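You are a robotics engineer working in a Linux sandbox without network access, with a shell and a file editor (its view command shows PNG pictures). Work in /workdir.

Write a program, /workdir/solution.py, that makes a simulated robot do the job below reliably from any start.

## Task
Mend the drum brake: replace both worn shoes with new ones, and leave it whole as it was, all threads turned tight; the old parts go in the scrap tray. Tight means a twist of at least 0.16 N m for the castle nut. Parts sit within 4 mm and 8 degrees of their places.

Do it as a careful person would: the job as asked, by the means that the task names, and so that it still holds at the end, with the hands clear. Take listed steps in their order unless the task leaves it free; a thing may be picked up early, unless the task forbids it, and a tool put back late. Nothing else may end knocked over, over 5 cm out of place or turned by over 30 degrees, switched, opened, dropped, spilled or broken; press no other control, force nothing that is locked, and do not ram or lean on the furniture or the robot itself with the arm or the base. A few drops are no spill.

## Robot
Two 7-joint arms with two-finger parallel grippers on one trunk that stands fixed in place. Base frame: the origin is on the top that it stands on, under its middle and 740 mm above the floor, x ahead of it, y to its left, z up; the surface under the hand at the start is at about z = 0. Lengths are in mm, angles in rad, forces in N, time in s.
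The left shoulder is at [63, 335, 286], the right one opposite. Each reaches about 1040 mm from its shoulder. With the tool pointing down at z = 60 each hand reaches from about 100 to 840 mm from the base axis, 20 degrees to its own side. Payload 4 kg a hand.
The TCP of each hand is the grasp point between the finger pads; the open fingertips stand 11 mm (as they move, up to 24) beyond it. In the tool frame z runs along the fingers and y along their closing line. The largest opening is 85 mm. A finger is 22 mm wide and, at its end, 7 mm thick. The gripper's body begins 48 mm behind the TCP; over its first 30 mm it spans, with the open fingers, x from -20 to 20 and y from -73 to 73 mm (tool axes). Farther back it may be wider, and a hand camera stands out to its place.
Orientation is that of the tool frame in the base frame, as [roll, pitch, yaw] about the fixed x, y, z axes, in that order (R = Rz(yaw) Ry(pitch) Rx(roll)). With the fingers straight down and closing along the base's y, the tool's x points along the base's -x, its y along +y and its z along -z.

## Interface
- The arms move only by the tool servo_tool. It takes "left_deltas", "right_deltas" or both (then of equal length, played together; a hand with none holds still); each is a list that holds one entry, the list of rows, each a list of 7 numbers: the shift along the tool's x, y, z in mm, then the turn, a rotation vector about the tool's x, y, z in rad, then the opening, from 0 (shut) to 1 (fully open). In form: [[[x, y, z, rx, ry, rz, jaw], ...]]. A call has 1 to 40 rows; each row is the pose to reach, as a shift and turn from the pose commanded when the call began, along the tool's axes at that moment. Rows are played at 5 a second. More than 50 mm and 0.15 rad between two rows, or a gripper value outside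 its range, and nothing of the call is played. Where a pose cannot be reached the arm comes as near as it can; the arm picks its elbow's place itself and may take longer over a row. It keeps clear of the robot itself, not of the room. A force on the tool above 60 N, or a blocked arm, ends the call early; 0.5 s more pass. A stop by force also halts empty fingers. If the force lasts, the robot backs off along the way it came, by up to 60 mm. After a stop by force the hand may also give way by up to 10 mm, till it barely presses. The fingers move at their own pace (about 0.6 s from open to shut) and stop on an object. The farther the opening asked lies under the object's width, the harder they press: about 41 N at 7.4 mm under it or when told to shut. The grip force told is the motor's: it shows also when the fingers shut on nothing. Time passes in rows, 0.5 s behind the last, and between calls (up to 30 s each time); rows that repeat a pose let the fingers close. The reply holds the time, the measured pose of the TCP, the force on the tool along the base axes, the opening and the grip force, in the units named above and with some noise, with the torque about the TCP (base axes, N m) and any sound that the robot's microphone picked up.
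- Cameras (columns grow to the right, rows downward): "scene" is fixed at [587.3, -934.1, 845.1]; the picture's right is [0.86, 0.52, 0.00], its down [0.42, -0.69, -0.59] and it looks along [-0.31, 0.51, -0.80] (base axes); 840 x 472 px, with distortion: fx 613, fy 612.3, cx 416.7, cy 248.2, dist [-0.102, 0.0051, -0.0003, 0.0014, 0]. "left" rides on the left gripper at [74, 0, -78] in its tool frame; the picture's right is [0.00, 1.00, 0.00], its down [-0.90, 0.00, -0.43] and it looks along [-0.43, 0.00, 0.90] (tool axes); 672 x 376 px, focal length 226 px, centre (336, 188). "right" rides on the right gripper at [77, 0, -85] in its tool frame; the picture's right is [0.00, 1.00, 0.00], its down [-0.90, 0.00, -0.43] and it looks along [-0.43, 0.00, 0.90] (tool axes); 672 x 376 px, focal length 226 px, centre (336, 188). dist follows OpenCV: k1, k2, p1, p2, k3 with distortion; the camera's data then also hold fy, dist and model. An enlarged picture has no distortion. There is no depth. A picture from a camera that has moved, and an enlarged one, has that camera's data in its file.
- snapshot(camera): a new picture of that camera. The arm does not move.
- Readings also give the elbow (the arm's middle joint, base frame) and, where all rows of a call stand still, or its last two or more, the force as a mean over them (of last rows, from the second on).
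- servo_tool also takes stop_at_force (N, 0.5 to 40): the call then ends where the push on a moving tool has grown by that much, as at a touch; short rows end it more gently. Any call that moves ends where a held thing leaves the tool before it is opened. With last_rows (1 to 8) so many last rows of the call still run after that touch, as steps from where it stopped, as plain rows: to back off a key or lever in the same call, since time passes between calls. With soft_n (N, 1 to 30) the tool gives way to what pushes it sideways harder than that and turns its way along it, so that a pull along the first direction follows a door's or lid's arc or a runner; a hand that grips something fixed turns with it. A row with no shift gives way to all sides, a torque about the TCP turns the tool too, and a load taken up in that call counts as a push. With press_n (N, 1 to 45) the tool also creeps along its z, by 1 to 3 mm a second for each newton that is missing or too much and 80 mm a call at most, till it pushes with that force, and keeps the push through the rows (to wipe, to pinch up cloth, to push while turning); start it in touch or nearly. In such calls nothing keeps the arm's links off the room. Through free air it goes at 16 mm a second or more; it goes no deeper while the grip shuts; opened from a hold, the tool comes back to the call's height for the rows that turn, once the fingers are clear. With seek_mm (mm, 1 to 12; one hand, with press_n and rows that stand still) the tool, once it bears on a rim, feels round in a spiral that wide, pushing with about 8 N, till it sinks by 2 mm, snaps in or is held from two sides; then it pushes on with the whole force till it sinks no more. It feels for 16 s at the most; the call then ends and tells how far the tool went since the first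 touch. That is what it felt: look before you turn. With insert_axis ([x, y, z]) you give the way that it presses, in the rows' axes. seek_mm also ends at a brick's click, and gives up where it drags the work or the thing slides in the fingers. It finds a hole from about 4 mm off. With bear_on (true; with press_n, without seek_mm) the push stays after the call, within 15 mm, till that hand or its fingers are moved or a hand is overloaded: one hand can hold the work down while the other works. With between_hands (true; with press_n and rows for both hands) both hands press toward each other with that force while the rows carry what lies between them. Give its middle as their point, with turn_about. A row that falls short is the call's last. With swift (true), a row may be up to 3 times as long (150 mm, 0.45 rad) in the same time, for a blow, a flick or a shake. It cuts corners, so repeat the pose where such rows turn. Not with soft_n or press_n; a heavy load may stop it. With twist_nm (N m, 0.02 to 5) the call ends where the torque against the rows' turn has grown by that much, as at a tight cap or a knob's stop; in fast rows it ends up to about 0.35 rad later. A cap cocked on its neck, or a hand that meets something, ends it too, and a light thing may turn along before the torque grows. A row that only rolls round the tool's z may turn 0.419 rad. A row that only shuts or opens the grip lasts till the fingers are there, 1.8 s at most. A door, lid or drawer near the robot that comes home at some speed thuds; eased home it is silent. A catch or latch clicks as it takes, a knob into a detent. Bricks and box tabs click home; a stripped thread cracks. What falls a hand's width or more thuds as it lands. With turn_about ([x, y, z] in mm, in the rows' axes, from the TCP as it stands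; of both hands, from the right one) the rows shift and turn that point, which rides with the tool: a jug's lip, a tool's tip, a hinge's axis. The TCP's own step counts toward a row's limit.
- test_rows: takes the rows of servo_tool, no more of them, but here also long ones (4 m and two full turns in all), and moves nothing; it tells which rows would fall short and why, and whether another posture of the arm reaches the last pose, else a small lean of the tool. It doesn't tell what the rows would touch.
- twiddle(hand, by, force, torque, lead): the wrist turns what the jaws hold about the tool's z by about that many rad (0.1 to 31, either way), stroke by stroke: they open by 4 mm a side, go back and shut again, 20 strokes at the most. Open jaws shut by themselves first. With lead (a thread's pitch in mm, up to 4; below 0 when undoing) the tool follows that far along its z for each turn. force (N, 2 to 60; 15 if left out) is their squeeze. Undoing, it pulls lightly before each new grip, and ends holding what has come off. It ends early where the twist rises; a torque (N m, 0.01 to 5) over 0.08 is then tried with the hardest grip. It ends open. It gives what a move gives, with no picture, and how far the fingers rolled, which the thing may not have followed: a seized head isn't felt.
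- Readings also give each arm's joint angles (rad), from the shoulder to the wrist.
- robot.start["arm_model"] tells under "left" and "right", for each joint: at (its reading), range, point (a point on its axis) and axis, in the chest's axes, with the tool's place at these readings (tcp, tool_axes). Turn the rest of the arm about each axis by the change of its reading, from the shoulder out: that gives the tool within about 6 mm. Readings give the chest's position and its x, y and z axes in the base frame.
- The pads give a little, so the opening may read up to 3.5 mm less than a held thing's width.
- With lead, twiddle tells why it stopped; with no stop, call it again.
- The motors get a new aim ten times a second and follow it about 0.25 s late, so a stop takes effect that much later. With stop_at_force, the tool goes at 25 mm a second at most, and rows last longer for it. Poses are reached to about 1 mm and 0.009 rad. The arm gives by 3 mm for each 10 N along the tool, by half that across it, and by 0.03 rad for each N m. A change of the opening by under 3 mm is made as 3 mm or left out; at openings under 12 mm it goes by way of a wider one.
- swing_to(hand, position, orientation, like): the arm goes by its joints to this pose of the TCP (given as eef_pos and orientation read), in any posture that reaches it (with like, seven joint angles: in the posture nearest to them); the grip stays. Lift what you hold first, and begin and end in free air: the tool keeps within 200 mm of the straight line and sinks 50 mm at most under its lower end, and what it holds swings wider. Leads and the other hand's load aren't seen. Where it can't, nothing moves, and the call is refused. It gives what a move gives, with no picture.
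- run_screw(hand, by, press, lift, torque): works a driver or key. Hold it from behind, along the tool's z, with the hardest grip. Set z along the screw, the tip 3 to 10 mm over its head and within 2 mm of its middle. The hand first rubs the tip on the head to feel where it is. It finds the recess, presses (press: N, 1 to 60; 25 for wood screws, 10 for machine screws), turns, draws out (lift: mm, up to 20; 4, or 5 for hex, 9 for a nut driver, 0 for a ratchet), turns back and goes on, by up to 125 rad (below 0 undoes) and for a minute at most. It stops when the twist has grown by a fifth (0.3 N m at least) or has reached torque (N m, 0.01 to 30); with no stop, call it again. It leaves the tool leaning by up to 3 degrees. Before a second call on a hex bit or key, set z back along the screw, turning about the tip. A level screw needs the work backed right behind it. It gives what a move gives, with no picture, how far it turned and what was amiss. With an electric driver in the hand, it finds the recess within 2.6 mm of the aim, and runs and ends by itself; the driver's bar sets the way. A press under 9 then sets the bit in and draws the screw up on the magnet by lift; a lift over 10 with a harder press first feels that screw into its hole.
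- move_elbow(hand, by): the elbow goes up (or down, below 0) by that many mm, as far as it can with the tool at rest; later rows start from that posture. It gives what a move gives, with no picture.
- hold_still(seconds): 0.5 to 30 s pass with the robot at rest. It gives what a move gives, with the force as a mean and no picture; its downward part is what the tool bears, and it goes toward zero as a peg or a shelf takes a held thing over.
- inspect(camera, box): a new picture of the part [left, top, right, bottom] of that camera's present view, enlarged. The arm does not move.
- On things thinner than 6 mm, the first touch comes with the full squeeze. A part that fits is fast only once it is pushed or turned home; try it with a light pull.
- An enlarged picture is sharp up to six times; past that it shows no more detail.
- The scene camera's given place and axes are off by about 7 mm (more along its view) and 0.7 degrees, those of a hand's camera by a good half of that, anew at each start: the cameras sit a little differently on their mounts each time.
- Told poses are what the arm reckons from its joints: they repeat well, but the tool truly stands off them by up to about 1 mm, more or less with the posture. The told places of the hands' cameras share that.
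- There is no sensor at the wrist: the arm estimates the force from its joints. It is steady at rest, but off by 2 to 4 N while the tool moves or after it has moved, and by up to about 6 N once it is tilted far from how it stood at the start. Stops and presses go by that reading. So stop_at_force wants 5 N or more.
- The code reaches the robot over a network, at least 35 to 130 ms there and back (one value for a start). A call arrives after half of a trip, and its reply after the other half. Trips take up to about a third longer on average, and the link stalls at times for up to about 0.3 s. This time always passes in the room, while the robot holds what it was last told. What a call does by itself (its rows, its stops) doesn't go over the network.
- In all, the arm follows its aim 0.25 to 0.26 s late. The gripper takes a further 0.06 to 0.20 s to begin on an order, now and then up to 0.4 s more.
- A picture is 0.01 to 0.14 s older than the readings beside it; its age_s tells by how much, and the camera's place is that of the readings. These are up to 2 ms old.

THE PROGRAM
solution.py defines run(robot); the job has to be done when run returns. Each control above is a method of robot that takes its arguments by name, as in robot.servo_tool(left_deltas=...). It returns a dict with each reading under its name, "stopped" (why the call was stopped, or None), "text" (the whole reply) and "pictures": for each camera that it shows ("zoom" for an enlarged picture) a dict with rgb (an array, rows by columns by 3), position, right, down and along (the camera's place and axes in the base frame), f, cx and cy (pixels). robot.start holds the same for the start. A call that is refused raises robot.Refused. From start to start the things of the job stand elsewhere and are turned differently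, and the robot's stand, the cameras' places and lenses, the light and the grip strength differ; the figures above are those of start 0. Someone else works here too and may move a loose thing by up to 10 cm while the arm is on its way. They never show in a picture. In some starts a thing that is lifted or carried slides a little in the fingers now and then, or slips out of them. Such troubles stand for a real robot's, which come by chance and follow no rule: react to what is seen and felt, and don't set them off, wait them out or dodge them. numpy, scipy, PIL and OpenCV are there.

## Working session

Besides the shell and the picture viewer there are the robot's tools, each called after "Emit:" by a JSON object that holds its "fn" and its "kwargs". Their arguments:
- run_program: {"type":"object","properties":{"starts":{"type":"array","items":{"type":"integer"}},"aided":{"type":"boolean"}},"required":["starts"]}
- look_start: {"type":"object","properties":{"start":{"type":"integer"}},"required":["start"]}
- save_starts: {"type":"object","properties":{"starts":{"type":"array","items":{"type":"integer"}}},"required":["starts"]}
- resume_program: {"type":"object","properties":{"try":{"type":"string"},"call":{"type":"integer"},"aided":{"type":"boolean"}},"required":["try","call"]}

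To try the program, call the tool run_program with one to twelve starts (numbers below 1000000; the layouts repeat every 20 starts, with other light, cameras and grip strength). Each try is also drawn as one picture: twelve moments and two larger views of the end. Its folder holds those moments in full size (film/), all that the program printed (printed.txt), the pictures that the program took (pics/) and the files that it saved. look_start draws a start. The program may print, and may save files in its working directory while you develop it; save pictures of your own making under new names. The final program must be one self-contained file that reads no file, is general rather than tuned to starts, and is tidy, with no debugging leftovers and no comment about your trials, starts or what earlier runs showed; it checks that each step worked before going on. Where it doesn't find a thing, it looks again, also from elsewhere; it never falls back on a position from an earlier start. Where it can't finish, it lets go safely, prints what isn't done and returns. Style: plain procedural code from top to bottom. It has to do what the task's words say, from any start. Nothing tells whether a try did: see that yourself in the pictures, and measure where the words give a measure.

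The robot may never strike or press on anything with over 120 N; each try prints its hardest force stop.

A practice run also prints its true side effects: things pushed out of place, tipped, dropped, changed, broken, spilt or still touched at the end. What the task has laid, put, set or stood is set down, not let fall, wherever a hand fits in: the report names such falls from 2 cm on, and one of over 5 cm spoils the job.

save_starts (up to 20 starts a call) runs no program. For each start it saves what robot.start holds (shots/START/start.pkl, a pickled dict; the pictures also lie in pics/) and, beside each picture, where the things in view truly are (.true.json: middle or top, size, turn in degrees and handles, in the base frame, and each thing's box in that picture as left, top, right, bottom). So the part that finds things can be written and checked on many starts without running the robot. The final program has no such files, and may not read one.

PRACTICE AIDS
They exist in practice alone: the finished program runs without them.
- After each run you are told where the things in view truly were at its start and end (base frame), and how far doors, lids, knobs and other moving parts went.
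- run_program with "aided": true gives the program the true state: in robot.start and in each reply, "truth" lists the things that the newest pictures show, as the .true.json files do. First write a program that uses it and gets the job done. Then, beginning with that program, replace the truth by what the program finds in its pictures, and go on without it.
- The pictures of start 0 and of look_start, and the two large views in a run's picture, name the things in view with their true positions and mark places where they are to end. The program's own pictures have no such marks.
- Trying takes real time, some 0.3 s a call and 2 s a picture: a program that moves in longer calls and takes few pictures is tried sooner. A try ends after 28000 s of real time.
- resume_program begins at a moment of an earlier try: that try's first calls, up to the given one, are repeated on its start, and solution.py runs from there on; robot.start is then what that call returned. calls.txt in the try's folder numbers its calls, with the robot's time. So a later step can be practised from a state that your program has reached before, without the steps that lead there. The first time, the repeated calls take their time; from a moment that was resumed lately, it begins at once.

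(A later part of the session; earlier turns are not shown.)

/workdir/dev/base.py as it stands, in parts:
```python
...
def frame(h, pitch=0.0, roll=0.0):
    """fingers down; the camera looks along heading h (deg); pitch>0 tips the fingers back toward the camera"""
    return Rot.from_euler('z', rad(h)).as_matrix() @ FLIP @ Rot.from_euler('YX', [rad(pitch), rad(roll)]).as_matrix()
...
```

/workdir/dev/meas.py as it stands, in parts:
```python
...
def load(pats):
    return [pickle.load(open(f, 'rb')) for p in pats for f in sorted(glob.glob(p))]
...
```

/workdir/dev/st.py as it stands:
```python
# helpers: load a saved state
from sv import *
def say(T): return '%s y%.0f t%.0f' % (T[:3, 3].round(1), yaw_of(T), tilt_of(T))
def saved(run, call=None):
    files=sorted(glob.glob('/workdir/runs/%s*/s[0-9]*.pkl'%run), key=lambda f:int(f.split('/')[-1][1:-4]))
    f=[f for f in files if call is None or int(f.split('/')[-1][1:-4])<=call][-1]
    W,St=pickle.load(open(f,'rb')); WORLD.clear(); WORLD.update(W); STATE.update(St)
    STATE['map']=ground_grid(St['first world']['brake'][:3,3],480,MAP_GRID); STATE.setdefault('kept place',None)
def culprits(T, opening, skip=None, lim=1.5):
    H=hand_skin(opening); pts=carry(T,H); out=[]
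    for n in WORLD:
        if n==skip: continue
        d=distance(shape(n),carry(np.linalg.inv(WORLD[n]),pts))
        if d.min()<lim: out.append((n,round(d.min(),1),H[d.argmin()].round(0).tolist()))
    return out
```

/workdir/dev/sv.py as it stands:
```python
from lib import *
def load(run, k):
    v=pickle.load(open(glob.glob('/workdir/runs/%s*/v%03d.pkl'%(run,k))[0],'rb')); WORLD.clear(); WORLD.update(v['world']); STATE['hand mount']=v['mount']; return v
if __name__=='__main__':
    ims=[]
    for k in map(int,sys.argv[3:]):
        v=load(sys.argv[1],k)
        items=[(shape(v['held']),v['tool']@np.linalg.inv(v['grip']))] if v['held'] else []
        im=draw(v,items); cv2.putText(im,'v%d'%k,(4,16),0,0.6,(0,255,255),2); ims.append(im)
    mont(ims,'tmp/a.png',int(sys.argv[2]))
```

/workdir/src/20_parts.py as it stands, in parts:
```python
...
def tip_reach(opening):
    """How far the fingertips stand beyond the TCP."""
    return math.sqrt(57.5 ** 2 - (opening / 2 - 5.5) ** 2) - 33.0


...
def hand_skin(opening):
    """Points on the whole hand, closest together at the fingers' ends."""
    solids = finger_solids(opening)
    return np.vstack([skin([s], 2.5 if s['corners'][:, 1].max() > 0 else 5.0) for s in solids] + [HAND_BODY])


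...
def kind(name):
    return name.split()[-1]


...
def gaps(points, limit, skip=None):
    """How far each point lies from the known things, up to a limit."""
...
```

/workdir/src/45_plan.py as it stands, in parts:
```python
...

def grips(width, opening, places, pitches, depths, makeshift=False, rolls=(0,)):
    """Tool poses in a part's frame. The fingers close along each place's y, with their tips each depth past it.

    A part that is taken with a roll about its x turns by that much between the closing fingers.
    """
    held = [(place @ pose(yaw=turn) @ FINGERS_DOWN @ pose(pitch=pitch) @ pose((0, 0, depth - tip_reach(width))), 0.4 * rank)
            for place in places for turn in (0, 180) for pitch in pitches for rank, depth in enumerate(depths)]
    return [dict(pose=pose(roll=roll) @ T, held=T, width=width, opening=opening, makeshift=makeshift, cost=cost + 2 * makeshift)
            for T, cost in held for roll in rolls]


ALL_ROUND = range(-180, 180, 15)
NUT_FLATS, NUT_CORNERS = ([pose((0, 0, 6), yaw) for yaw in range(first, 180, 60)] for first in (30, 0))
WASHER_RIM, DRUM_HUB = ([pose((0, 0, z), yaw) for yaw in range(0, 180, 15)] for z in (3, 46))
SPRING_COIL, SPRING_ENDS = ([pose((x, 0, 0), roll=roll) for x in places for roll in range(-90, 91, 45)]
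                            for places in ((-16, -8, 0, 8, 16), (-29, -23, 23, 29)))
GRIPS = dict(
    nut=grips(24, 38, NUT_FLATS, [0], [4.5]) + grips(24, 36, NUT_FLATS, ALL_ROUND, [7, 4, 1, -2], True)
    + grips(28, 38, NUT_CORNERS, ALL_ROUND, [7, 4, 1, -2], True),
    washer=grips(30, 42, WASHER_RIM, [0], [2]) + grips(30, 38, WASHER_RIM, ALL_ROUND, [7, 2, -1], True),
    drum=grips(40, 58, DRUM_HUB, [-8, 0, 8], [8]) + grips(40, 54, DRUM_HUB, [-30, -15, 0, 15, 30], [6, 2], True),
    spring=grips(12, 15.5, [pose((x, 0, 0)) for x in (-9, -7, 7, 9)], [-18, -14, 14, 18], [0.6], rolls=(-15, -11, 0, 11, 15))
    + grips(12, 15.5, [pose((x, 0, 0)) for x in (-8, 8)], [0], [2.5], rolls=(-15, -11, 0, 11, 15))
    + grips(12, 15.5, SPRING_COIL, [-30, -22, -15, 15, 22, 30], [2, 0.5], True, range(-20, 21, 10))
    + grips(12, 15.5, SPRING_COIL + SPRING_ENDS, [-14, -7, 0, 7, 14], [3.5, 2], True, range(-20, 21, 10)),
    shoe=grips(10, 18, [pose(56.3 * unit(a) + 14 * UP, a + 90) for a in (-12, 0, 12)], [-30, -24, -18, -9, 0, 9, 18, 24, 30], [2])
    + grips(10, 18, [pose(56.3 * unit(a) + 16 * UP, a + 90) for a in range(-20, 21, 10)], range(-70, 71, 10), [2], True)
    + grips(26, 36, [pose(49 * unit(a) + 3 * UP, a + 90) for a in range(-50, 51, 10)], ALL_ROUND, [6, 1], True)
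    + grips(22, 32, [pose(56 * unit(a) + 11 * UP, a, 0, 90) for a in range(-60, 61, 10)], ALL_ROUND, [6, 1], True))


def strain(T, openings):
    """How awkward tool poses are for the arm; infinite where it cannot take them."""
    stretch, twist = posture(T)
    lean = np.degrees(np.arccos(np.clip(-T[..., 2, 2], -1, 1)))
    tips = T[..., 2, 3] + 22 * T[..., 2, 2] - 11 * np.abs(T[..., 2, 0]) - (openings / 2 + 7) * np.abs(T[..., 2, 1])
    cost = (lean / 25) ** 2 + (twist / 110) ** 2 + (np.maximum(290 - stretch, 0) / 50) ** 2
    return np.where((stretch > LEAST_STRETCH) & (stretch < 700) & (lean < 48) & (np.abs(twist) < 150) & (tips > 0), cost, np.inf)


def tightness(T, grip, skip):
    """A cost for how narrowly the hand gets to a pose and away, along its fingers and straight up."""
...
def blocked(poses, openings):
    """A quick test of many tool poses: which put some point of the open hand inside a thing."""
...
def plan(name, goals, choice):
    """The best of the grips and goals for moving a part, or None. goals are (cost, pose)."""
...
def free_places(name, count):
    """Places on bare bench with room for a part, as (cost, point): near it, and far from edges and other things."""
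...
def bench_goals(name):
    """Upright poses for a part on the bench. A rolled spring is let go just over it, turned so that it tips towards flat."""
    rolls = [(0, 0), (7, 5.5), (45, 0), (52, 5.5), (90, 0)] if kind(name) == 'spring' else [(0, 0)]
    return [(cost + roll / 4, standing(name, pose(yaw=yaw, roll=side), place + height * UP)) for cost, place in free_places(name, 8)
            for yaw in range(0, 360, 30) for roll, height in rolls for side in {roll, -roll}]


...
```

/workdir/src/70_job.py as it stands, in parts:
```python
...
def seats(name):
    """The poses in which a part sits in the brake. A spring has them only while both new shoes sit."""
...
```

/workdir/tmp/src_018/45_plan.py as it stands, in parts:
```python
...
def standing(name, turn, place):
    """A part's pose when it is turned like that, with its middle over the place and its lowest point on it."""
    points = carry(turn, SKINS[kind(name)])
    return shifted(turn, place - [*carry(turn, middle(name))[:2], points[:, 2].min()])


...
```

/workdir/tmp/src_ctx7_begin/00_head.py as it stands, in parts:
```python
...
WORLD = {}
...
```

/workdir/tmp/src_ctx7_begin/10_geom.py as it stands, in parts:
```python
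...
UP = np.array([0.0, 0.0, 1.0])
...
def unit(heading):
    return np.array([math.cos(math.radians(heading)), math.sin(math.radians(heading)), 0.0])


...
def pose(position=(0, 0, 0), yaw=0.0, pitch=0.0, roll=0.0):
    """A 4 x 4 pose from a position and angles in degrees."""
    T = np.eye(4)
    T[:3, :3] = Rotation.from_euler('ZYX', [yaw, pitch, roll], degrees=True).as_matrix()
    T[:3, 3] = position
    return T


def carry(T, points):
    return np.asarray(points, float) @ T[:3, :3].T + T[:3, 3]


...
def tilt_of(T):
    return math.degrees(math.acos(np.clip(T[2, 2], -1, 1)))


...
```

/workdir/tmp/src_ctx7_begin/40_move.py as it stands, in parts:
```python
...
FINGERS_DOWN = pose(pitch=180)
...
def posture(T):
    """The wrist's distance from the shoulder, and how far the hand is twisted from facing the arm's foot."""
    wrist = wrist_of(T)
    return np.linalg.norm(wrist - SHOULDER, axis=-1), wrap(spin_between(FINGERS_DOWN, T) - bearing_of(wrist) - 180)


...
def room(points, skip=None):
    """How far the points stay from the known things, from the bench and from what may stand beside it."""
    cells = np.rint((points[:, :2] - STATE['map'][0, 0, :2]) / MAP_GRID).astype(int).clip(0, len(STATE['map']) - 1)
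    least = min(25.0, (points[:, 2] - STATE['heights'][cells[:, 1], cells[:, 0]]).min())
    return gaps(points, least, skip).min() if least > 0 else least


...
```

```bash
cd /workdir; cat > dev/y2.py <<'EOF'
from st import *
saved('028_start138',547)
name='second spring'
usual=[g for g in GRIPS['spring'] if not g['makeshift']]
for g in usual:
    A=WORLD[name]@g['pose']; s=strain(A,g['opening'])
    if np.isfinite(s):
        t=tightness(A,g,(name,None))
        ok=[np.isfinite(strain(goal@g['held'],15.5)) and np.isfinite(tightness(goal@g['held'],g,(name,name))) for goal in seats(name)]
        if any(ok): print('%.1f %.1f'%(s,t),np.round(posture(A)),g['pose'][:3,3].round(0),g['pose'][:3,2].round(2),sum(ok),culprits(A,15.5), blocked(A[None],np.array([15.5])), room(carry(A,hand_skin(15.5))))
t0=time.time(); print(plan(name,[(tilt_of(T)/5,T) for T in seats(name)],usual), time.time()-t0)
EOF
python3 dev/y2.py
```

```text
0.9 inf [416.  17.] [-16.   6.  22.] [ 0.31 -0.25 -0.92] 4 [('leaflet', np.float64(-13.8), [96.0, 18.0, -80.0])] [ True] -1.9901293124899446
0.7 inf [412.  13.] [-16.   4.  22.] [ 0.31 -0.18 -0.93] 4 [('leaflet', np.float64(-12.8), [96.0, 18.0, -80.0])] [ True] -1.0292548766393104
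0.5 inf [405.   3.] [-16.   0.  23.] [ 0.31  0.   -0.95] 4 [('leaflet', np.float64(-11.9), [96.0, -18.0, -80.0])] [ True] -11.896834183103081
0.7 inf [406.  -7.] [-16.  -4.  22.] [ 0.31  0.18 -0.93] 4 [('leaflet', np.float64(-14.6), [96.0, -18.0, -80.0])] [ True] -1.0292548766393104
0.9 inf [408. -11.] [-16.  -6.  22.] [ 0.31  0.25 -0.92] 4 [('leaflet', np.float64(-15.9), [96.0, -18.0, -80.0])] [ True] -1.9901293124899446
0.7 inf [396.  17.] [-15.   6.  22.] [ 0.24 -0.25 -0.94] 4 [('leaflet', np.float64(-5.2), [96.0, 18.0, -80.0])] [False] -1.274641950672752
0.5 inf [391.  14.] [-15.   4.  23.] [ 0.24 -0.19 -0.95] 4 [('leaflet', np.float64(-4.1), [96.0, 18.0, -80.0])] [False] -0.302137095275814
0.3 inf [383.   3.] [-15.   0.  23.] [ 0.24  0.   -0.97] 4 [('leaflet', np.float64(-3.3), [96.0, -18.0, -80.0])] [ True] -3.2544397159386804
0.5 inf [384.  -8.] [-15.  -4.  23.] [ 0.24  0.19 -0.95] 4 [('leaflet', np.float64(-6.1), [96.0, -18.0, -80.0])] [ True] -0.302137095275814
0.7 inf [387. -11.] [-15.  -6.  22.] [ 0.24  0.25 -0.94] 4 [('leaflet', np.float64(-7.5), [96.0, -18.0, -80.0])] [ True] -1.274641950672752
0.9 inf [414.  17.] [-14.   6.  22.] [ 0.31 -0.25 -0.92] 6 [('leaflet', np.float64(-12.0), [96.0, 18.0, -80.0])] [ True] -1.9901293124899446
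0.7 inf [410.  13.] [-14.   4.  22.] [ 0.31 -0.18 -0.93] 6 [('leaflet', np.float64(-11.0), [96.0, 18.0, -80.0])] [ True] -1.0292548766393104
0.5 inf [403.   3.] [-14.   0.  23.] [ 0.31  0.   -0.95] 6 [('leaflet', np.float64(-10.2), [96.0, -18.0, -80.0])] [ True] -10.163239617887633
0.7 inf [404.  -7.] [-14.  -4.  22.] [ 0.31  0.18 -0.93] 6 [('leaflet', np.float64(-12.9), [96.0, -18.0, -80.0])] [ True] -1.0292548766393104
0.9 inf [406. -11.] [-14.  -6.  22.] [ 0.31  0.25 -0.92] 6 [('leaflet', np.float64(-14.2), [96.0, -18.0, -80.0])] [ True] -1.9901293124899446
0.7 inf [394.  17.] [-13.   6.  22.] [ 0.24 -0.25 -0.94] 2 [('leaflet', np.float64(-3.5), [96.0, 18.0, -80.0])] [False] -1.274641950672752
0.5 inf [389.  14.] [-13.   4.  23.] [ 0.24 -0.19 -0.95] 2 [('leaflet', np.float64(-2.4), [96.0, 18.0, -80.0])] [False] -0.302137095275814
0.3 inf [381.   3.] [-13.   0.  23.] [ 0.24  0.   -0.97] 2 [('leaflet', np.float64(-1.5), [96.0, -18.0, -80.0])] [False] -1.5208451507231828
0.5 inf [382.  -8.] [-13.  -4.  23.] [ 0.24  0.19 -0.95] 2 [('leaflet', np.float64(-4.4), [96.0, -18.0, -80.0])] [ True] -0.302137095275814
0.7 inf [385. -11.] [-13.  -6.  22.] [ 0.24  0.25 -0.94] 2 [('leaflet', np.float64(-5.7), [96.0, -18.0, -80.0])] [ True] -1.274641950672752
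None 1.3332138061523438
```

```bash
cd /workdir
tail -32 runs/028_start128/log.txt | cut -c1-250; echo; sed -n 1,50p runs/028_start138/log.txt | cut -c1-230
```

```text
1113 3744   grip [0.1 0.2 0.5] [0.3 0.2 0.1] q 0.61 0.72 0.73 v360 w 39.6  TRUE d[-0.5  0.3  1.1] y-45.0 t0
1116 3751   bring 0.4 F [ 0.4 -3.2  5.5]
1120 3757   glance drum True [ 331.  -432.3   47. ] y98.6 t0.0 q 0.85 0.84 0.86 0.86 v361  TRUE d[-1.  -0.3  0.2] y-45.0 t0
1120 3757 plan washer to [ 331.1 -431.6  101. ] y44.8 t0.0 G [ 0. -0. 25.] [-0.  0. -1.]  post [523. -33.] [326.  20.] tight 4.0 4.1 2s
1122 3765   glance washer True [ 570.1 -435.1    0.2] y-0.1 t0.0 q 0.79 0.79 0.82 0.82 v362  TRUE d[-0.9 -1.1  0.2] y-53.0 t0
1127 3777   take washer True w 29.6 z 64
1130 3784   grip [ 1.1  0.2 -2.2] [-0.1  2.   0. ] q 0.77 0.83 0.94 v363 w 29.6  TRUE d[-2.8  0.2 -1.4] y-8.0 t0
1132 3789   bring -1.5 F [ 0.6 -1.5  2.2]
1136 3795   glance washer True [ 332.  -431.6  101. ] y44.8 t0.0 q 0.90 0.89 0.82 0.83 v364  TRUE d[-1.  -0.6  0. ] y-8.0 t0
1136 3795 plan nut to [ 331.1 -431.6  118. ] y74.9 t0.0 G [ 0. -0. 26.] [-0.  0. -1.]  post [371. -29.] [334.  65.] tight 2.8 0.4 0s
1138 3800   glance nut True [ 427.6 -335.7    0.4] y0.1 t0.0 q 0.85 0.85 0.86 0.87 v365  TRUE d[-1.4 -0.7  0. ] y0.0 t0
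1143 3813   take nut True w 24.0 z 66
1146 3819   grip [0.7 0.4 0. ] [-0. -0.  0.] q 0.82 0.83 0.82 v366 w 24.0  TRUE d[-1.4  0.3  0.3] y75.0 t0
1148 3822   bring -1.9 F [ 0.7 -1.6  3.9]
1149 3890     twiddle 31 [331.9, -431.8, 138.3] w 36.0 M [0.32, 0.23, -0.11] None ['fingers rolled: 17.977', 'strokes: 6']
1150 3951     twiddle 31 [331.9, -431.1, 136.7] w 36.0 M [0.19, 0.23, -0.15] None ['fingers rolled: 12.566', 'strokes: 5']
1151 4003     twiddle 31 [331.7, -431.6, 134.8] w 36.4 M [0.29, 0.31, -0.19] the twist at the wrist rose to the torque asked for ['fingers rolled: 6.946', 'strokes: 5']
1155 4008   glance nut False [ 331.7 -431.   109.2] y-46.3 t0.0 q 0.71 0.71 0.96 0.96 v367  TRUE d[-0.3 -0.   1.8] y72.0 t0
1163 4027     places [[227.0, -539.0, 7.0], [434.0, -519.0, 7.0], [262.0, -541.0, 7.0]] 1s
1171 4046     fits [ 230.8 -524.3   16.1] y-13.1 t101.5 0.09 | [ 228.7 -521.4   14.6] y-33.8 t94.5 0.08 | [ 229.9 -531.3    7.5] y49.8 t62.2 0.08 |
1171 4046     identify [ 230.8 -524.3   16.4] y-13.1 t101.5 q 0.09 v372 27s
1179 4091     fits [ 422.1 -530.9   13.2] y-148.9 t117.6 0.07 | [ 445.  -510.8   20. ] y134.0 t171.0 0.07 | [ 429.9 -527.3    1.1] y83.1 t86.8 0.00 |
1179 4091     identify [ 422.1 -530.9   16.2] y-148.9 t117.6 q 0.07 v376 28s
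1180 4122     !  ['right hand out of reach, approached as far as the arm can: row 1'] [481.6, -534.5, 86.3]
1188 4139     fits [ 246.3 -540.2   14.9] y146.5 t97.1 0.07 | [ 263.7 -524.8   14.3] y-32.9 t99.6 0.07 | [ 255.2 -530.5    8. ] y-115.1 t59.3 0.07 |
1188 4139     identify [ 246.3 -540.2   15.6] y146.5 t97.1 q 0.07 v380 17s
1188 4139   HUNT nut [ 332. -431.  117.] False [ 331.7 -431.   109.2] y-46.3 t0.0 05 0.05 0.06 0.06 v383 74s  TRUE d[-0.3 -0.   1.8] y72.0 t0
1189 4139   ** hunt nut v368 MISSED [332.0, -431.0, 115.0] 72.0 0
1190 4158     !  ['right hand out of reach, approached as far as the arm can: row 1'] [292.5, -502.6, 129.8]
1198 4175     fits [ 331.1 -431.6  107. ] y12.4 t0.6 0.74 | [ 331.1 -431.6  107. ] y12.4 t0.6 0.74 | [ 331.1 -431.6  107. ] y72.4 t0.6 0.74 |
1198 4175     identify [ 331.2 -431.6  106.8] y12.4 t0.0 q 0.74 v384 16s
1198 4175   ** repaired [ 331.2 -431.6  106.8] y12.4 t0.0 q 0.74  TRUE d[-0.8 -0.6 -0.6] y72.0 t0

 22   41 calibrate 0.79 [ 297.7 -396.3   -0. ] y44.9 t0.0 [-2.4  1.4 -3.9]
 22   41 survey tray [ 161.7 -139.7    0. ] y134.9 t0.0 first new shoe [ 516.4 -524.5    0. ] y-178.3 t0.0 second new shoe [ 183.4 -523.5    0. ] y38.2 t0.0
 22   41 plan nut to [ 393.7 -300.3    0.4] y90.0 t0.0 G [-0. -0. 26.] [ 0.  0. -1.]  post [292.   0.] [339.  -5.] tight 3.2 2.8 7s
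 25   77   glance nut True [ 297.5 -396.4  107. ] y74.9 t0.0 q 0.95 0.95 0.94 0.94 v9  TRUE d[ 0.5 -0.4  0.6] y-45.0 t0
 29  148     twiddle -31 [297.3, -396.0, 135.2] w 36.0 M [-0.14, -0.09, 0.05] None ['fingers rolled: -13.963', 'strokes: 5']
 29  148     elbow [187.0, -691.0, 461.9] [ -69.   66. -109.  135.   60.   86.  175.]
 30  218     twiddle -31 [297.0, -397.0, 138.6] w 36.0 M [-0.27, -0.15, 0.02] None ['fingers rolled: -12.566', 'strokes: 5']
 31  286     twiddle -31 [297.0, -397.3, 146.3] w 24.1 M [-0.33, -0.23, 0.05] it has come off its thread and is still held ['fingers rolled: -12.566', 'strokes: 5']
 35  298   take nut True w 24.1 z 164
 37  303     !  ['heard: thud'] [371.5, -326.3, 110.0]
 37  303   DROP nut ('after', 113.94485285262107) [ 371.5 -326.5   84.4] y59.2 t0.4 rel [74. 70. 92.]
 38  304   bring inf F [-1.2 -0.4  0.2]
 40  308   glance nut False [ 371.5 -326.5   84.4] y59.2 t0.4 q 0.13 0.12 0.17 0.17 v10  TRUE d[-14.5 -14.4  84. ] y173.0 t180
 47  324     !  ['right hand out of reach, approached as far as the arm can: row 1'] [400.8, -396.9, 163.9]
 49  328     places [[462.0, -256.0, 34.0], [462.0, -216.0, 73.0], [482.0, -239.0, 97.0]] 1s
 50  332     !  ['right hand out of reach, approached as far as the arm can: row 1'] [441.4, -297.0, 163.2]
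 58  349     fits [ 452.2 -266.2   32.6] y150.4 t115.6 0.24 | [ 450.4 -257.1   39.6] y101.7 t82.3 0.23 | [ 457.2 -251.5   26.2] y-116.8 t39.5 0.23 |
 58  349     identify [ 452.2 -266.2   33.1] y150.4 t115.6 q 0.24 v15 25s
 59  375     !  ['right hand out of reach, approached as far as the arm can: row 1'] [445.9, -208.6, 120.8]
 67  392     fits [ 462.  -200.7   78.4] y-94.7 t71.4 0.27 | [ 455.  -211.5   78.8] y1.3 t99.8 0.25 | [ 466.1 -218.2   67.8] y-159.8 t78.4 0.24 |
 67  392     identify [ 462.  -200.7   81.4] y-94.7 t71.4 q 0.27 v19 26s
 75  434     fits [ 483.8 -249.3  102.5] y110.3 t71.2 0.22 | [ 483.5 -246.9  101.2] y69.1 t80.3 0.22 | [ 471.8 -232.3   93.2] y120.5 t108.2 0.22 |
 75  434     identify [ 483.8 -249.3  100.5] y110.3 t71.2 q 0.22 v23 27s
 75  434   HUNT nut [ 372. -326.   92.] False [ 371.5 -326.5   84.4] y59.2 t0.4 .19 0.20 0.13 0.12 v26 80s  TRUE d[-14.5 -14.4  84. ] y173.0 t180
 76  434   ** hunt nut v11 MISSED [386.0, -312.0, 8.0] 173.0 180
 84  479     fits [ 387.  -312.5   15.6] y-66.9 t179.7 0.78 | [ 387.  -312.5   15.6] y-6.9 t179.6 0.78 | [ 387.  -312.5   15.6] y113.1 t179.6 0.78 |
 84  479     identify [ 387.  -312.5   15.6] y-66.9 t179.7 q 0.78 v27 27s
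 84  479   ** repaired [ 387.  -312.5   15.6] y-66.9 t179.7 q 0.78  TRUE d[ 1.  -0.5  0. ] y173.0 t180
 84  479 plan nut NONE 96 0s
 84  479 plan nut NONE 96 0s
 84  479 plan nut NONE 96 0s
 84  479 plan nut to [ 388.5 -295.1   16.7] y-102.8 t104.8 G [ 11.  -7. -17.] [-0.43  0.25  0.87] mk post [469. -27.] [285. -90.] tight 0.4 0.3 3s
 87  516   glance nut True [ 387.2 -313.1   15.6] y-66.8 t179.7 q 0.79 0.79 0.80 0.80 v31  TRUE d[ 1.2 -1.2  0. ] y173.0 t180
 92  529   take nut True w 24.1 z 72
 93  534     elbow [68.9, 23.1, 515.0] [ 90.  56.  59. 139.  -1.   9. -83.]
 94  534   grip [ 1.8 -0.2 -3.1] [-0.3  0.7 -0.1] q 0.67 0.74 0.76 v32 w 24.1  TRUE d[ 0.  -0.2 -2.8] y-154.0 t105
 96  538   bring -2.3 F [-0.7 -0.1  3. ]
 99  546     !  ['right hand out of reach, approached as far as the arm can: row 1'] [353.4, -249.2, 74.6]
101  549   glance nut False [ 388.5 -295.1   16.7] y-102.8 t104.8 q 0.30 0.31 0.42 0.40 v33  TRUE d[ 0.7 -6.3  2.7] y-129.0 t90
109  567     places [[391.0, -293.0, 7.0], [464.0, -258.0, 37.0], [459.0, -215.0, 70.0]] 1s
117  585     fits [ 387.7 -289.6   12.9] y-115.7 t90.0 0.73 | [ 387.7 -289.6   12.9] y-135.9 t90.0 0.72 | [ 387.7 -289.6   12.9] y-132.1 t90.0 0.72 |
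117  585     identify [ 387.7 -289.6   12.4] y-115.7 t90.0 q 0.73 v38 30s
117  585   HUNT nut [ 394. -300.   15.] True [ 387.7 -289.6   12.4] y-115.7 t90.0 .19 0.20 0.13 0.13 v41 32s  TRUE d[ 0.6 -0.4  0.4] y-129.0 t90
118  585   ** hunt nut v34 OK [393.0, -294.0, 12.0] -129.0 90
118  585 plan nut NONE 96 0s
118  585 plan nut NONE 96 0s
118  585 plan nut NONE 96 0s
118  585 plan nut to [ 391.8 -299.5    4.2] y-45.1 t16.0 G [-18.   0.  24.] [ 0.71 -0.   -0.71] mk post [530. -27.] [285. -78.] tight 0.5 0.5 2s
120  623   glance nut True [ 388.1 -290.4   12.4] y-115.8 t90.0 q 0.86 0.85 0.84 0.86 v42  TRUE d[ 1.  -1.2  0.4] y-129.0 t90
121  626     elbow [392.1, -441.9, 517.9] [-18.  56.  -6.  80. -14.  85. -21.]
```

```bash
cd /workdir; cat dev/e10.py; head -5 runs/027_start117/calls.txt; head -12 runs/027_start117/log.txt | cut -c1-200; grep -o "S\['calls'\] = [0-9]*" runs/027_start117/solution.py; ls runs/025_start117/s*.pkl; for r in 121 124 139; do grep -n "NONE\|Stopped" runs/028_start$r/log.txt | head -3 | cut -c1-200; cat runs/028_start$r/printed.txt | cut -c1-200; ls runs/028_start$r/s*.pkl | tail -2; tail -2 runs/028_start$r/log.txt | cut -c1-200; done
```

```text
HOME = np.array([350.0, -205.0, 0.0])
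def quick(robot, name):
    point = carry(WORLD[name], middle(name)); before = WORLD[name]
    visit(robot, upright(point * [1, 1, 0] + 100 * UP, 0) @ pose((-30, 0, 0)))
    v = look(robot, point, 65); L = levelled(before); L[2, 3] = 5.9
    WORLD[name], q = best_of(fit([v], SPRING, L @ pose(roll=r), L, (15, 28, 0, 0, 0, 25)) for r in (0, 45, -45, 90))
    WORLD[name], q = refine([v], name, WORLD[name], (3, 3, 0, 0, 0, 4))
    log('  seen', say(WORLD[name]), 'roll %.0f' % math.degrees(math.atan2(WORLD[name][2, 1], WORLD[name][2, 2])), 'q %.2f' % q, tr(name), 'moved %.1f' % np.linalg.norm((WORLD[name][:2, 3] - before[:2, 3])))
def tip(robot, name, angle, depth, extra):
    L = levelled(WORLD[name]); G = min(grips(12, 15.5, [pose((0, 0, 0))], [0], [depth]), key=lambda g: abs(posture(L @ g['pose'])[1]))
    at = L @ G['pose']; STATE['jaw'] = 15.5
    visit(robot, at); creep(robot, at, 7, 1)
    w = set_jaw(robot, 0); s = go(robot, raised(at, 30), 6)
    r0 = math.degrees(math.atan2(WORLD[name][2, 1], WORLD[name][2, 2]))
    z = 15.05 * math.sin(math.radians(abs(angle))) + depth * math.cos(math.radians(angle)) + extra
    goal = min((pose(HOME + z * UP, yaw, 0, angle) for yaw in range(0, 360, 30)), key=lambda T: strain(raised(T, 3) @ G['pose'], 15.5) + tightness(raised(T, 8) @ G['pose'], G, (name, name)))
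    go(robot, raised(goal, 30) @ G['pose'], 20); go(robot, raised(goal, 6) @ G['pose'], 8); s = go(robot, goal @ G['pose'], 3, stop_at_force=6)
    log('TIP from %.0f by %d' % (r0, angle), 'w', w, 'z %.1f' % (STATE['tool'] @ np.linalg.inv(G['pose']))[2, 3], 'want %.1f' % z, s and s[:60], np.round(posture(STATE['tool'])))
    WORLD[name] = goal; let_go(robot, 15.5)
def press_flat(robot, name, low):
    T, STATE['jaw'] = WORLD[name], 0.0
    side = np.sign((T[:3, 2] @ unit(yaw_of(T) + 90)) * -T[2, 2] + 1e-9) * unit(yaw_of(T) + 90)
    touch = carry(T, (37, 0, 0)) * [1, 1, 0] + (13.5 + tip_reach(0)) * UP
    at = min((pose(touch, yaw_of(T) + turn) @ FINGERS_DOWN for turn in (90, -90)), key=lambda U: abs(posture(U)[1]))
    visit(robot, at); go(robot, at, 3, stop_at_force=15)
    s = go(robot, shifted(at, 12 * side + (low - 13.5) * UP), 1.5, stop_at_force=15)
    log('PRESS', s and s[:60], 'tip z %.1f' % (STATE['tool'][2, 3] - tip_reach(0)), STATE['force'])
    WORLD[name] = levelled(shifted(T, 5 * side)); let_go(robot, 0)
def experiment(robot):
    name = 'first spring'; quick(robot, name)
    for angle, depth, extra in ((30, 2, 0.5), (30, 2, 0.5), (-30, 2, 0.5), (-30, 2, 0.5), (35, 2, 0.5), (-35, 2, 0.5), (27, 2, 0), (-27, 2, 0), (40, 2, 0), (-40, 2, 0), (30, 3, 0), (-30, 3, 0)):
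        tip(robot, name, angle, depth, extra); quick(robot, name)
    for k in range(5):
        for _ in range(3):
            if abs(tilt_of(WORLD[name]) - (45, 90)[k % 2]) > 20:
                tip(robot, name, 30, 2, 0.5); quick(robot, name)
        press_flat(robot, name, 4.5); quick(robot, name)
1 3.8 s servo_tool
2 5.3 s servo_tool
3 7.7 s servo_tool
4 12.3 s servo_tool
5 13.3 s servo_tool
148  581   seen [ 334.2 -205.3    5.9] y-148.4 t0.0 roll 0 q 0.93  TRUE d[ 0.2 -0.3 -0.1] y31.0 t0 moved 0.3
155  595 TIP from 0 by 30 w 11.7 z 9.7 want 9.8 None [340. -22.]
159  602   seen [ 351.3 -207.6    5.9] y-150.0 t0.0 roll 0 q 0.91  TRUE d[ 0.3  0.4 -0.1] y30.0 t0 moved 2.9
166  617 TIP from 0 by 30 w 11.7 z 9.9 want 9.8 None [338. -22.]
170  623   seen [ 351.4 -207.4    5.9] y-149.6 t0.0 roll 0 q 0.93  TRUE d[ 0.4 -0.4 -0.1] y30.0 t0 moved 2.7
177  638 TIP from 0 by -30 w 11.7 z 9.4 want 9.8 None [292.   8.]
181  645   seen [ 350.  -203.3    5.9] y179.9 t0.0 roll 0 q 0.92  TRUE d[ 0.  -0.3 -0.1] y0.0 t0 moved 1.7
188  659 TIP from 0 by -30 w 11.7 z 9.7 want 9.8 None [294.   8.]
192  666   seen [ 350.4 -202.4    5.9] y-179.8 t0.0 roll 0 q 0.93  TRUE d[ 0.4 -0.4 -0.1] y0.0 t0 moved 2.7
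199  681 TIP from 0 by 35 w 11.7 z 11.1 want 10.8 None [350. -26.]
203  688   seen [ 353.7 -210.8    5.9] y-149.9 t45.0 roll -45 q 0.92  TRUE d[-0.3  0.2 -0.1] y30.0 t45 moved 6.9
210  702 TIP from -45 by -35 w 11.7 z 11.4 want 10.8 None [297.  13.]
S['calls'] = 146
runs/025_start117/s023.pkl
runs/025_start117/s092.pkl
runs/025_start117/s108.pkl
runs/025_start117/s129.pkl
runs/025_start117/s146.pkl
19: 58  344 plan nut NONE 96 0s
20: 58  344 plan nut NONE 96 0s
21: 58  344 plan nut NONE 96 0s
Stopped: the first spring could not be brought to its place. Not done: unhook the springs; lay the worn shoes in the scrap tray; fit the new shoes, the springs and the drum; put back the washer; turn 
runs/028_start121/s166.pkl
runs/028_start121/s185.pkl
593 2206   glance drum True [ 416.1 -274.2   -0.1] y120.1 t0.0 q 0.90 0.89 0.90 0.90 v188  TRUE d[ 0.1 -0.2  0.1] y-24.0 t0
595 2209   glance first spring True [ 404.6 -376.1    6.3] y-35.0 t90.7 q 0.66 0.66 0.69 0.70 v189  TRUE d[-0.4 -0.1  0.3] y-35.0 t90
18: 57  343 plan nut NONE 96 0s
19: 57  343 plan nut NONE 96 0s
20: 57  343 plan nut NONE 96 0s
Stopped: there is no way to grip the second spring. Not done: unhook the springs; lay the worn shoes in the scrap tray; fit the new shoes, the springs and the drum; put back the washer; turn the nut t
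runs/028_start124/s208.pkl
runs/028_start124/s308.pkl
339 1232 plan second spring NONE 864 0s
339 1232 plan second spring NONE 384 0s
44:121  530 plan drum NONE 36 0s
78:210  804 plan second spring NONE 864 0s
79:210  804 plan second spring NONE 864 3s
Stopped: there is no way to grip the second spring. Not done: unhook the springs; lay the worn shoes in the scrap tray; fit the new shoes, the springs and the drum; put back the washer; turn the nut t
runs/028_start139/s142.pkl
runs/028_start139/s177.pkl
214  838 plan first worn shoe NONE 0 0s
214  838 plan first worn shoe NONE 0 0s
```

```bash
cd /workdir; cp -r src tmp/src_ctx8_begin; python3 - <<'EOF'
import re
def sub(f, a, b):
    s=open(f).read(); assert s.count(a)==1, (f, a[:50], s.count(a)); open(f,'w').write(s.replace(a,b))
f='src/45_plan.py'
sub(f,'''def grips(width, opening, places, pitches, depths, makeshift=False, rolls=(0,)):
    """Tool poses in a part's frame. The fingers close along each place's y, with their tips each depth past it.

    A part that is taken with a roll about its x turns by that much between the closing fingers.
    """
    held = [(place @ pose(yaw=turn) @ FINGERS_DOWN @ pose(pitch=pitch) @ pose((0, 0, depth - tip_reach(width))), 0.4 * rank)
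            for place in places for turn in (0, 180) for pitch in pitches for rank, depth in enumerate(depths)]
    return [dict(pose=pose(roll=roll) @ T, held=T, width=width, opening=opening, makeshift=makeshift, cost=cost + 2 * makeshift)
            for T, cost in held for roll in rolls]
''','''def grips(width, opening, places, pitches, depths, makeshift=0, rolls=(0,)):
    """Tool poses in a part's frame. The fingers close along each place's y, with their tips each depth past it.

    makeshift is the cost of a grip that serves only for a part that has fallen.
    A part that is taken with a roll about its x turns by that much between the closing fingers.
    """
    held = [(place @ pose(yaw=turn) @ FINGERS_DOWN @ pose(pitch=pitch) @ pose((0, 0, depth - tip_reach(width))), 0.4 * rank)
            for place in places for turn in (0, 180) for pitch in pitches for rank, depth in enumerate(depths)]
    return [dict(pose=pose(roll=roll) @ T, held=T, width=width, opening=opening, makeshift=makeshift > 0,
                 cost=cost + makeshift * (1 + abs(roll) / 10)) for T, cost in held for roll in rolls]
''')
s=open(f).read()
a=s.index('SPRING_COIL, SPRING_ENDS'); b=s.index('def strain')
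s=s[:a]+'''SPRING_COIL, SPRING_ENDS = ([pose((x, 0, 0), roll=roll) for x in places for roll in range(-90, 91, 45)]
                            for places in ((-16, -8, 0, 8, 16), (-29, -23, 23, 29)))
SPRING_LENGTH = [pose(roll=roll) @ pose((0, y, 0), 90) for roll in range(-120, 121, 15) for y in (-7, 0, 7)]
GRIPS = dict(
    nut=grips(24, 38, NUT_FLATS, [0], [4.5]) + grips(24, 36, NUT_FLATS, ALL_ROUND, [7, 4, 1, -2], 2)
    + grips(28, 38, NUT_CORNERS, ALL_ROUND, [7, 4, 1, -2], 2),
    washer=grips(30, 42, WASHER_RIM, [0], [2]) + grips(30, 38, WASHER_RIM, ALL_ROUND, [7, 2, -1], 2),
    drum=grips(40, 58, DRUM_HUB, [-8, 0, 8], [8]) + grips(40, 54, DRUM_HUB, [-30, -15, 0, 15, 30], [6, 2], 2),
    spring=grips(12, 15.5, [pose((x, 0, 0)) for x in (-9, -7, 7, 9)], [-18, -14, 14, 18], [0.6], rolls=(-15, -11, 0, 11, 15))
    + grips(12, 15.5, [pose((x, 0, 0)) for x in (-8, 8)], [0], [2.5], rolls=(-15, -11, 0, 11, 15))
    + grips(12, 15.5, SPRING_COIL, [-30, -22, -15, 15, 22, 30], [2, 0.5], 2, range(-20, 21, 10))
    + grips(12, 15.5, SPRING_COIL, [-14, -7, 0, 7, 14], [3.5, 2], 2, range(-20, 21, 10))
    + grips(12, 15.5, SPRING_ENDS, [-14, -7, 0, 7, 14], [3.5, 2], 4, range(-20, 21, 10))
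    + grips(78, 85, SPRING_LENGTH, [0], [4, 2.5], 6),
    shoe=grips(10, 18, [pose(56.3 * unit(a) + 14 * UP, a + 90) for a in (-12, 0, 12)], [-30, -24, -18, -9, 0, 9, 18, 24, 30], [2])
    + grips(10, 18, [pose(56.3 * unit(a) + 16 * UP, a + 90) for a in range(-20, 21, 10)], range(-70, 71, 10), [2], 2)
    + grips(26, 36, [pose(49 * unit(a) + 3 * UP, a + 90) for a in range(-50, 51, 10)], ALL_ROUND, [6, 1], 2)
    + grips(22, 32, [pose(56 * unit(a) + 11 * UP, a, 0, 90) for a in range(-60, 61, 10)], ALL_ROUND, [6, 1], 2))


'''+s[b:]
open(f,'w').write(s)
sub(f,'''    rolls = [(0, 0), (7, 5.5), (45, 0), (52, 5.5), (90, 0)] if kind(name) == 'spring' else [(0, 0)]
    return [(cost + roll / 4, standing(name, pose(yaw=yaw, roll=side), place + height * UP)) for cost, place in free_places(name, 8)
            for yaw in range(0, 360, 30) for roll, height in rolls for side in {roll, -roll}]''',
'''    ways = [(0, 0, 0)] + [(4, 6.5, 7), (45, 0, 20), (49, 6.5, 27), (90, 0, 40)] * (kind(name) == 'spring')
    return [(cost + extra, standing(name, pose(yaw=yaw, roll=side), place + height * UP)) for cost, place in free_places(name, 8)
            for yaw in range(0, 360, 30) for roll, height, extra in ways for side in {roll, -roll}]''')
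EOF
cat > dev/y3.py <<'EOF'
from st import *
def last(run):
    k=max(int(f.split('/')[-1][1:-4]) for f in glob.glob('/workdir/runs/%s*/v[0-9]*.pkl'%run)); saved(run); load(run,k); return k
if __name__=='__main__':
  for run,name,k in (('028_start121','first spring',0),('028_start124','second spring',0),('028_start139','second spring',0)):
    k=last(run); print(run,k)
    for n,T in WORLD.items(): print('   ',n,say(T))
    t0=time.time(); r=plan(name,bench_goals(name),GRIPS['spring']); print('%.1fs'%(time.time()-t0))
    if r:
        g,goal=r; A=WORLD[name]@g['pose']; print(g['width'],A[:3,2].round(2),say(goal),tightness(A,g,(name,None)),culprits(A,g['opening'],None,3))
EOF
python3 dev/y3.py
```

```text
028_start121 189
    arm [  60. -330.    0.] y0 t0
    brake [ 367.7 -466.6    0. ] y135 t0
    leaflet [ 653.8 -307.7    0. ] y-60 t0
    tray [ 231.5 -208.4    0. ] y135 t0
    first new shoe [ 558.5 -523.     0. ] y-129 t0
    second new shoe [ 477. -669.    0.] y134 t0
    second spring [ 388.7 -444.9   66. ] y-45 t0
    nut [ 262.  -558.9    0.6] y45 t0
    washer [ 320.7 -611.3    0.1] y0 t0
    first spring [ 404.8 -376.1    6.3] y-35 t91
    first worn shoe [351.5 -78.2  34.5] y18 t168
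    second worn shoe [ 601.5 -666.4    0.4] y-120 t0
    drum [ 416.1 -274.2   -0.1] y120 t0
0.8s
028_start124 103
    arm [  60. -330.    0.] y0 t0
    brake [ 296.9 -396.2    0. ] y135 t0
    leaflet [ 518.  -264.4    0. ] y-26 t0
    tray [ 159.8 -138.4    0. ] y135 t0
    first new shoe [ 498.9 -601.1    0. ] y-36 t0
    first worn shoe [ 296.3 -396.5   45. ] y135 t0
    second worn shoe [ 295.6 -395.6   45. ] y-45 t0
    second new shoe [ 339.8 -665.4    0.4] y31 t0
    nut [ 329.6 -551.7    0.5] y73 t0
    washer [ 250.1 -553.7    0.1] y-60 t0
    drum [ 441.9 -504.5   -0.1] y120 t0
    first spring [ 177.4 -505.2    6. ] y-179 t0
    second spring [ 408.7 -324.5    6.5] y-42 t12
0.9s
12 [ 0.15  0.17 -0.97] [ 572.9 -480.2   12.3] y-30 t4 5.117039471765217 [('leaflet', np.float64(0.5), [-11.0, -15.0, 24.0]), ('second spring', np.float64(2.2), [4.0, 8.0, 21.0])]
028_start139 61
    arm [  60. -330.    0.] y0 t0
    brake [ 298.  -396.6   -0. ] y135 t0
    leaflet [ 473.8 -289.1   -0. ] y-48 t0
    tray [ 161.4 -141.3    0. ] y135 t0
    first new shoe [ 357.2 -500.9    0. ] y-66 t0
    second new shoe [ 498.5 -623.7    0. ] y100 t0
    first worn shoe [ 298.4 -396.9   45. ] y135 t0
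    second worn shoe [ 297.1 -395.7   45. ] y-46 t0
    nut [ 249.4 -553.3    0.4] y90 t0
    washer [ 467.6 -517.8    0.1] y90 t0
    drum [ 345.4 -647.8   -0.1] y120 t0
    first spring [ 479.7 -709.9    6. ] y180 t2
    second spring [ 275.5 -426.    63.1] y-44 t55
1.9s
```

```bash
cd /workdir; cat > dev/y4.py <<'EOF'
from y3 import *
def why(name,n=6,sel=lambda g:True):
    G=[g for g in GRIPS[kind(name)] if sel(g)]; res=[]
    for g in G:
        A=WORLD[name]@g['pose']
        if np.isfinite(strain(A,g['opening'])): res.append((gaps(carry(A,hand_skin(g['opening'])[::3]),3).min(),A,g))
    res.sort(key=lambda r:-r[0])
    for c,A,g in res[:n]:
        print('  w',g['width'],'tip',carry(g['held'],(0,0,tip_reach(g['width']))).round(0),'z',A[:3,2].round(2),[(a,float(b),c) for a,b,c in culprits(A,g['opening'])],tightness(A,g,(name,None)))
if __name__=='__main__':
  for run,name in (('028_start121','first spring'),('028_start139','second spring')):
    last(run); print(run, 'in brake', say(np.linalg.inv(WORLD['brake'])@WORLD[name]))
    why(name,4,lambda g:g['width']<20); why(name,4,lambda g:g['width']>20)
EOF
python3 dev/y4.py; python3 dev/sv.py 028_start139 2 57 58 59 60
```

```text
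028_start121 in brake [ 38.  -90.1   6.3] y-170 t91
  w 12 tip [29. -2. -0.] z [-0.29 -0.2  -0.94] [('brake', 0.9, [-1.0, -15.0, 24.0])] inf
  w 12 tip [29. -2. -0.] z [-0.29 -0.2  -0.94] [('brake', 0.9, [1.0, 15.0, 24.0])] inf
  w 12 tip [29. -2. -0.] z [-0.19 -0.27 -0.94] [('brake', 0.3, [11.0, -13.0, 24.0])] inf
  w 12 tip [29. -2. -0.] z [-0.19 -0.27 -0.94] [('brake', 0.3, [-11.0, 13.0, 24.0])] inf
028_start139 in brake [-5.  36.7 63.2] y-178 t55
  w 12 tip [ 8. -0. -0.] z [-0.47 -0.08 -0.88] [('second worn shoe', 0.1, [-11.0, -10.0, 24.0])] inf
  w 12 tip [ 8. -0. -0.] z [-0.58 -0.16 -0.8 ] [('second worn shoe', 0.9, [11.0, -8.0, 18.0])] inf
  w 12 tip [ 8. -0. -0.] z [-0.58 -0.16 -0.8 ] [('second worn shoe', 0.9, [-11.0, 8.0, 18.0])] inf
  w 12 tip [ 8. -0. -0.] z [-0.67 -0.23 -0.71] [('second worn shoe', 0.1, [11.0, -8.0, 16.0])] inf
  w 78 tip [-0. -6.  6.] z [-0.08 -0.43 -0.9 ] [('first worn shoe', -2.3, [9.0, -48.0, 11.0])] inf
  w 78 tip [-0. -4.  6.] z [-0.08 -0.43 -0.9 ] [('first worn shoe', -2.2, [9.0, -48.0, 11.0])] inf
  w 78 tip [ 0. -2. -1.] z [-0.08 -0.43 -0.9 ] [('brake', -4.5, [-15.0, -8.0, -48.0]), ('first worn shoe', -2.3, [-11.0, 50.0, 10.0])] inf
  w 78 tip [ 0. -4.  6.] z [-0.08 -0.43 -0.9 ] [('first worn shoe', -2.2, [-9.0, 48.0, 11.0])] inf
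```

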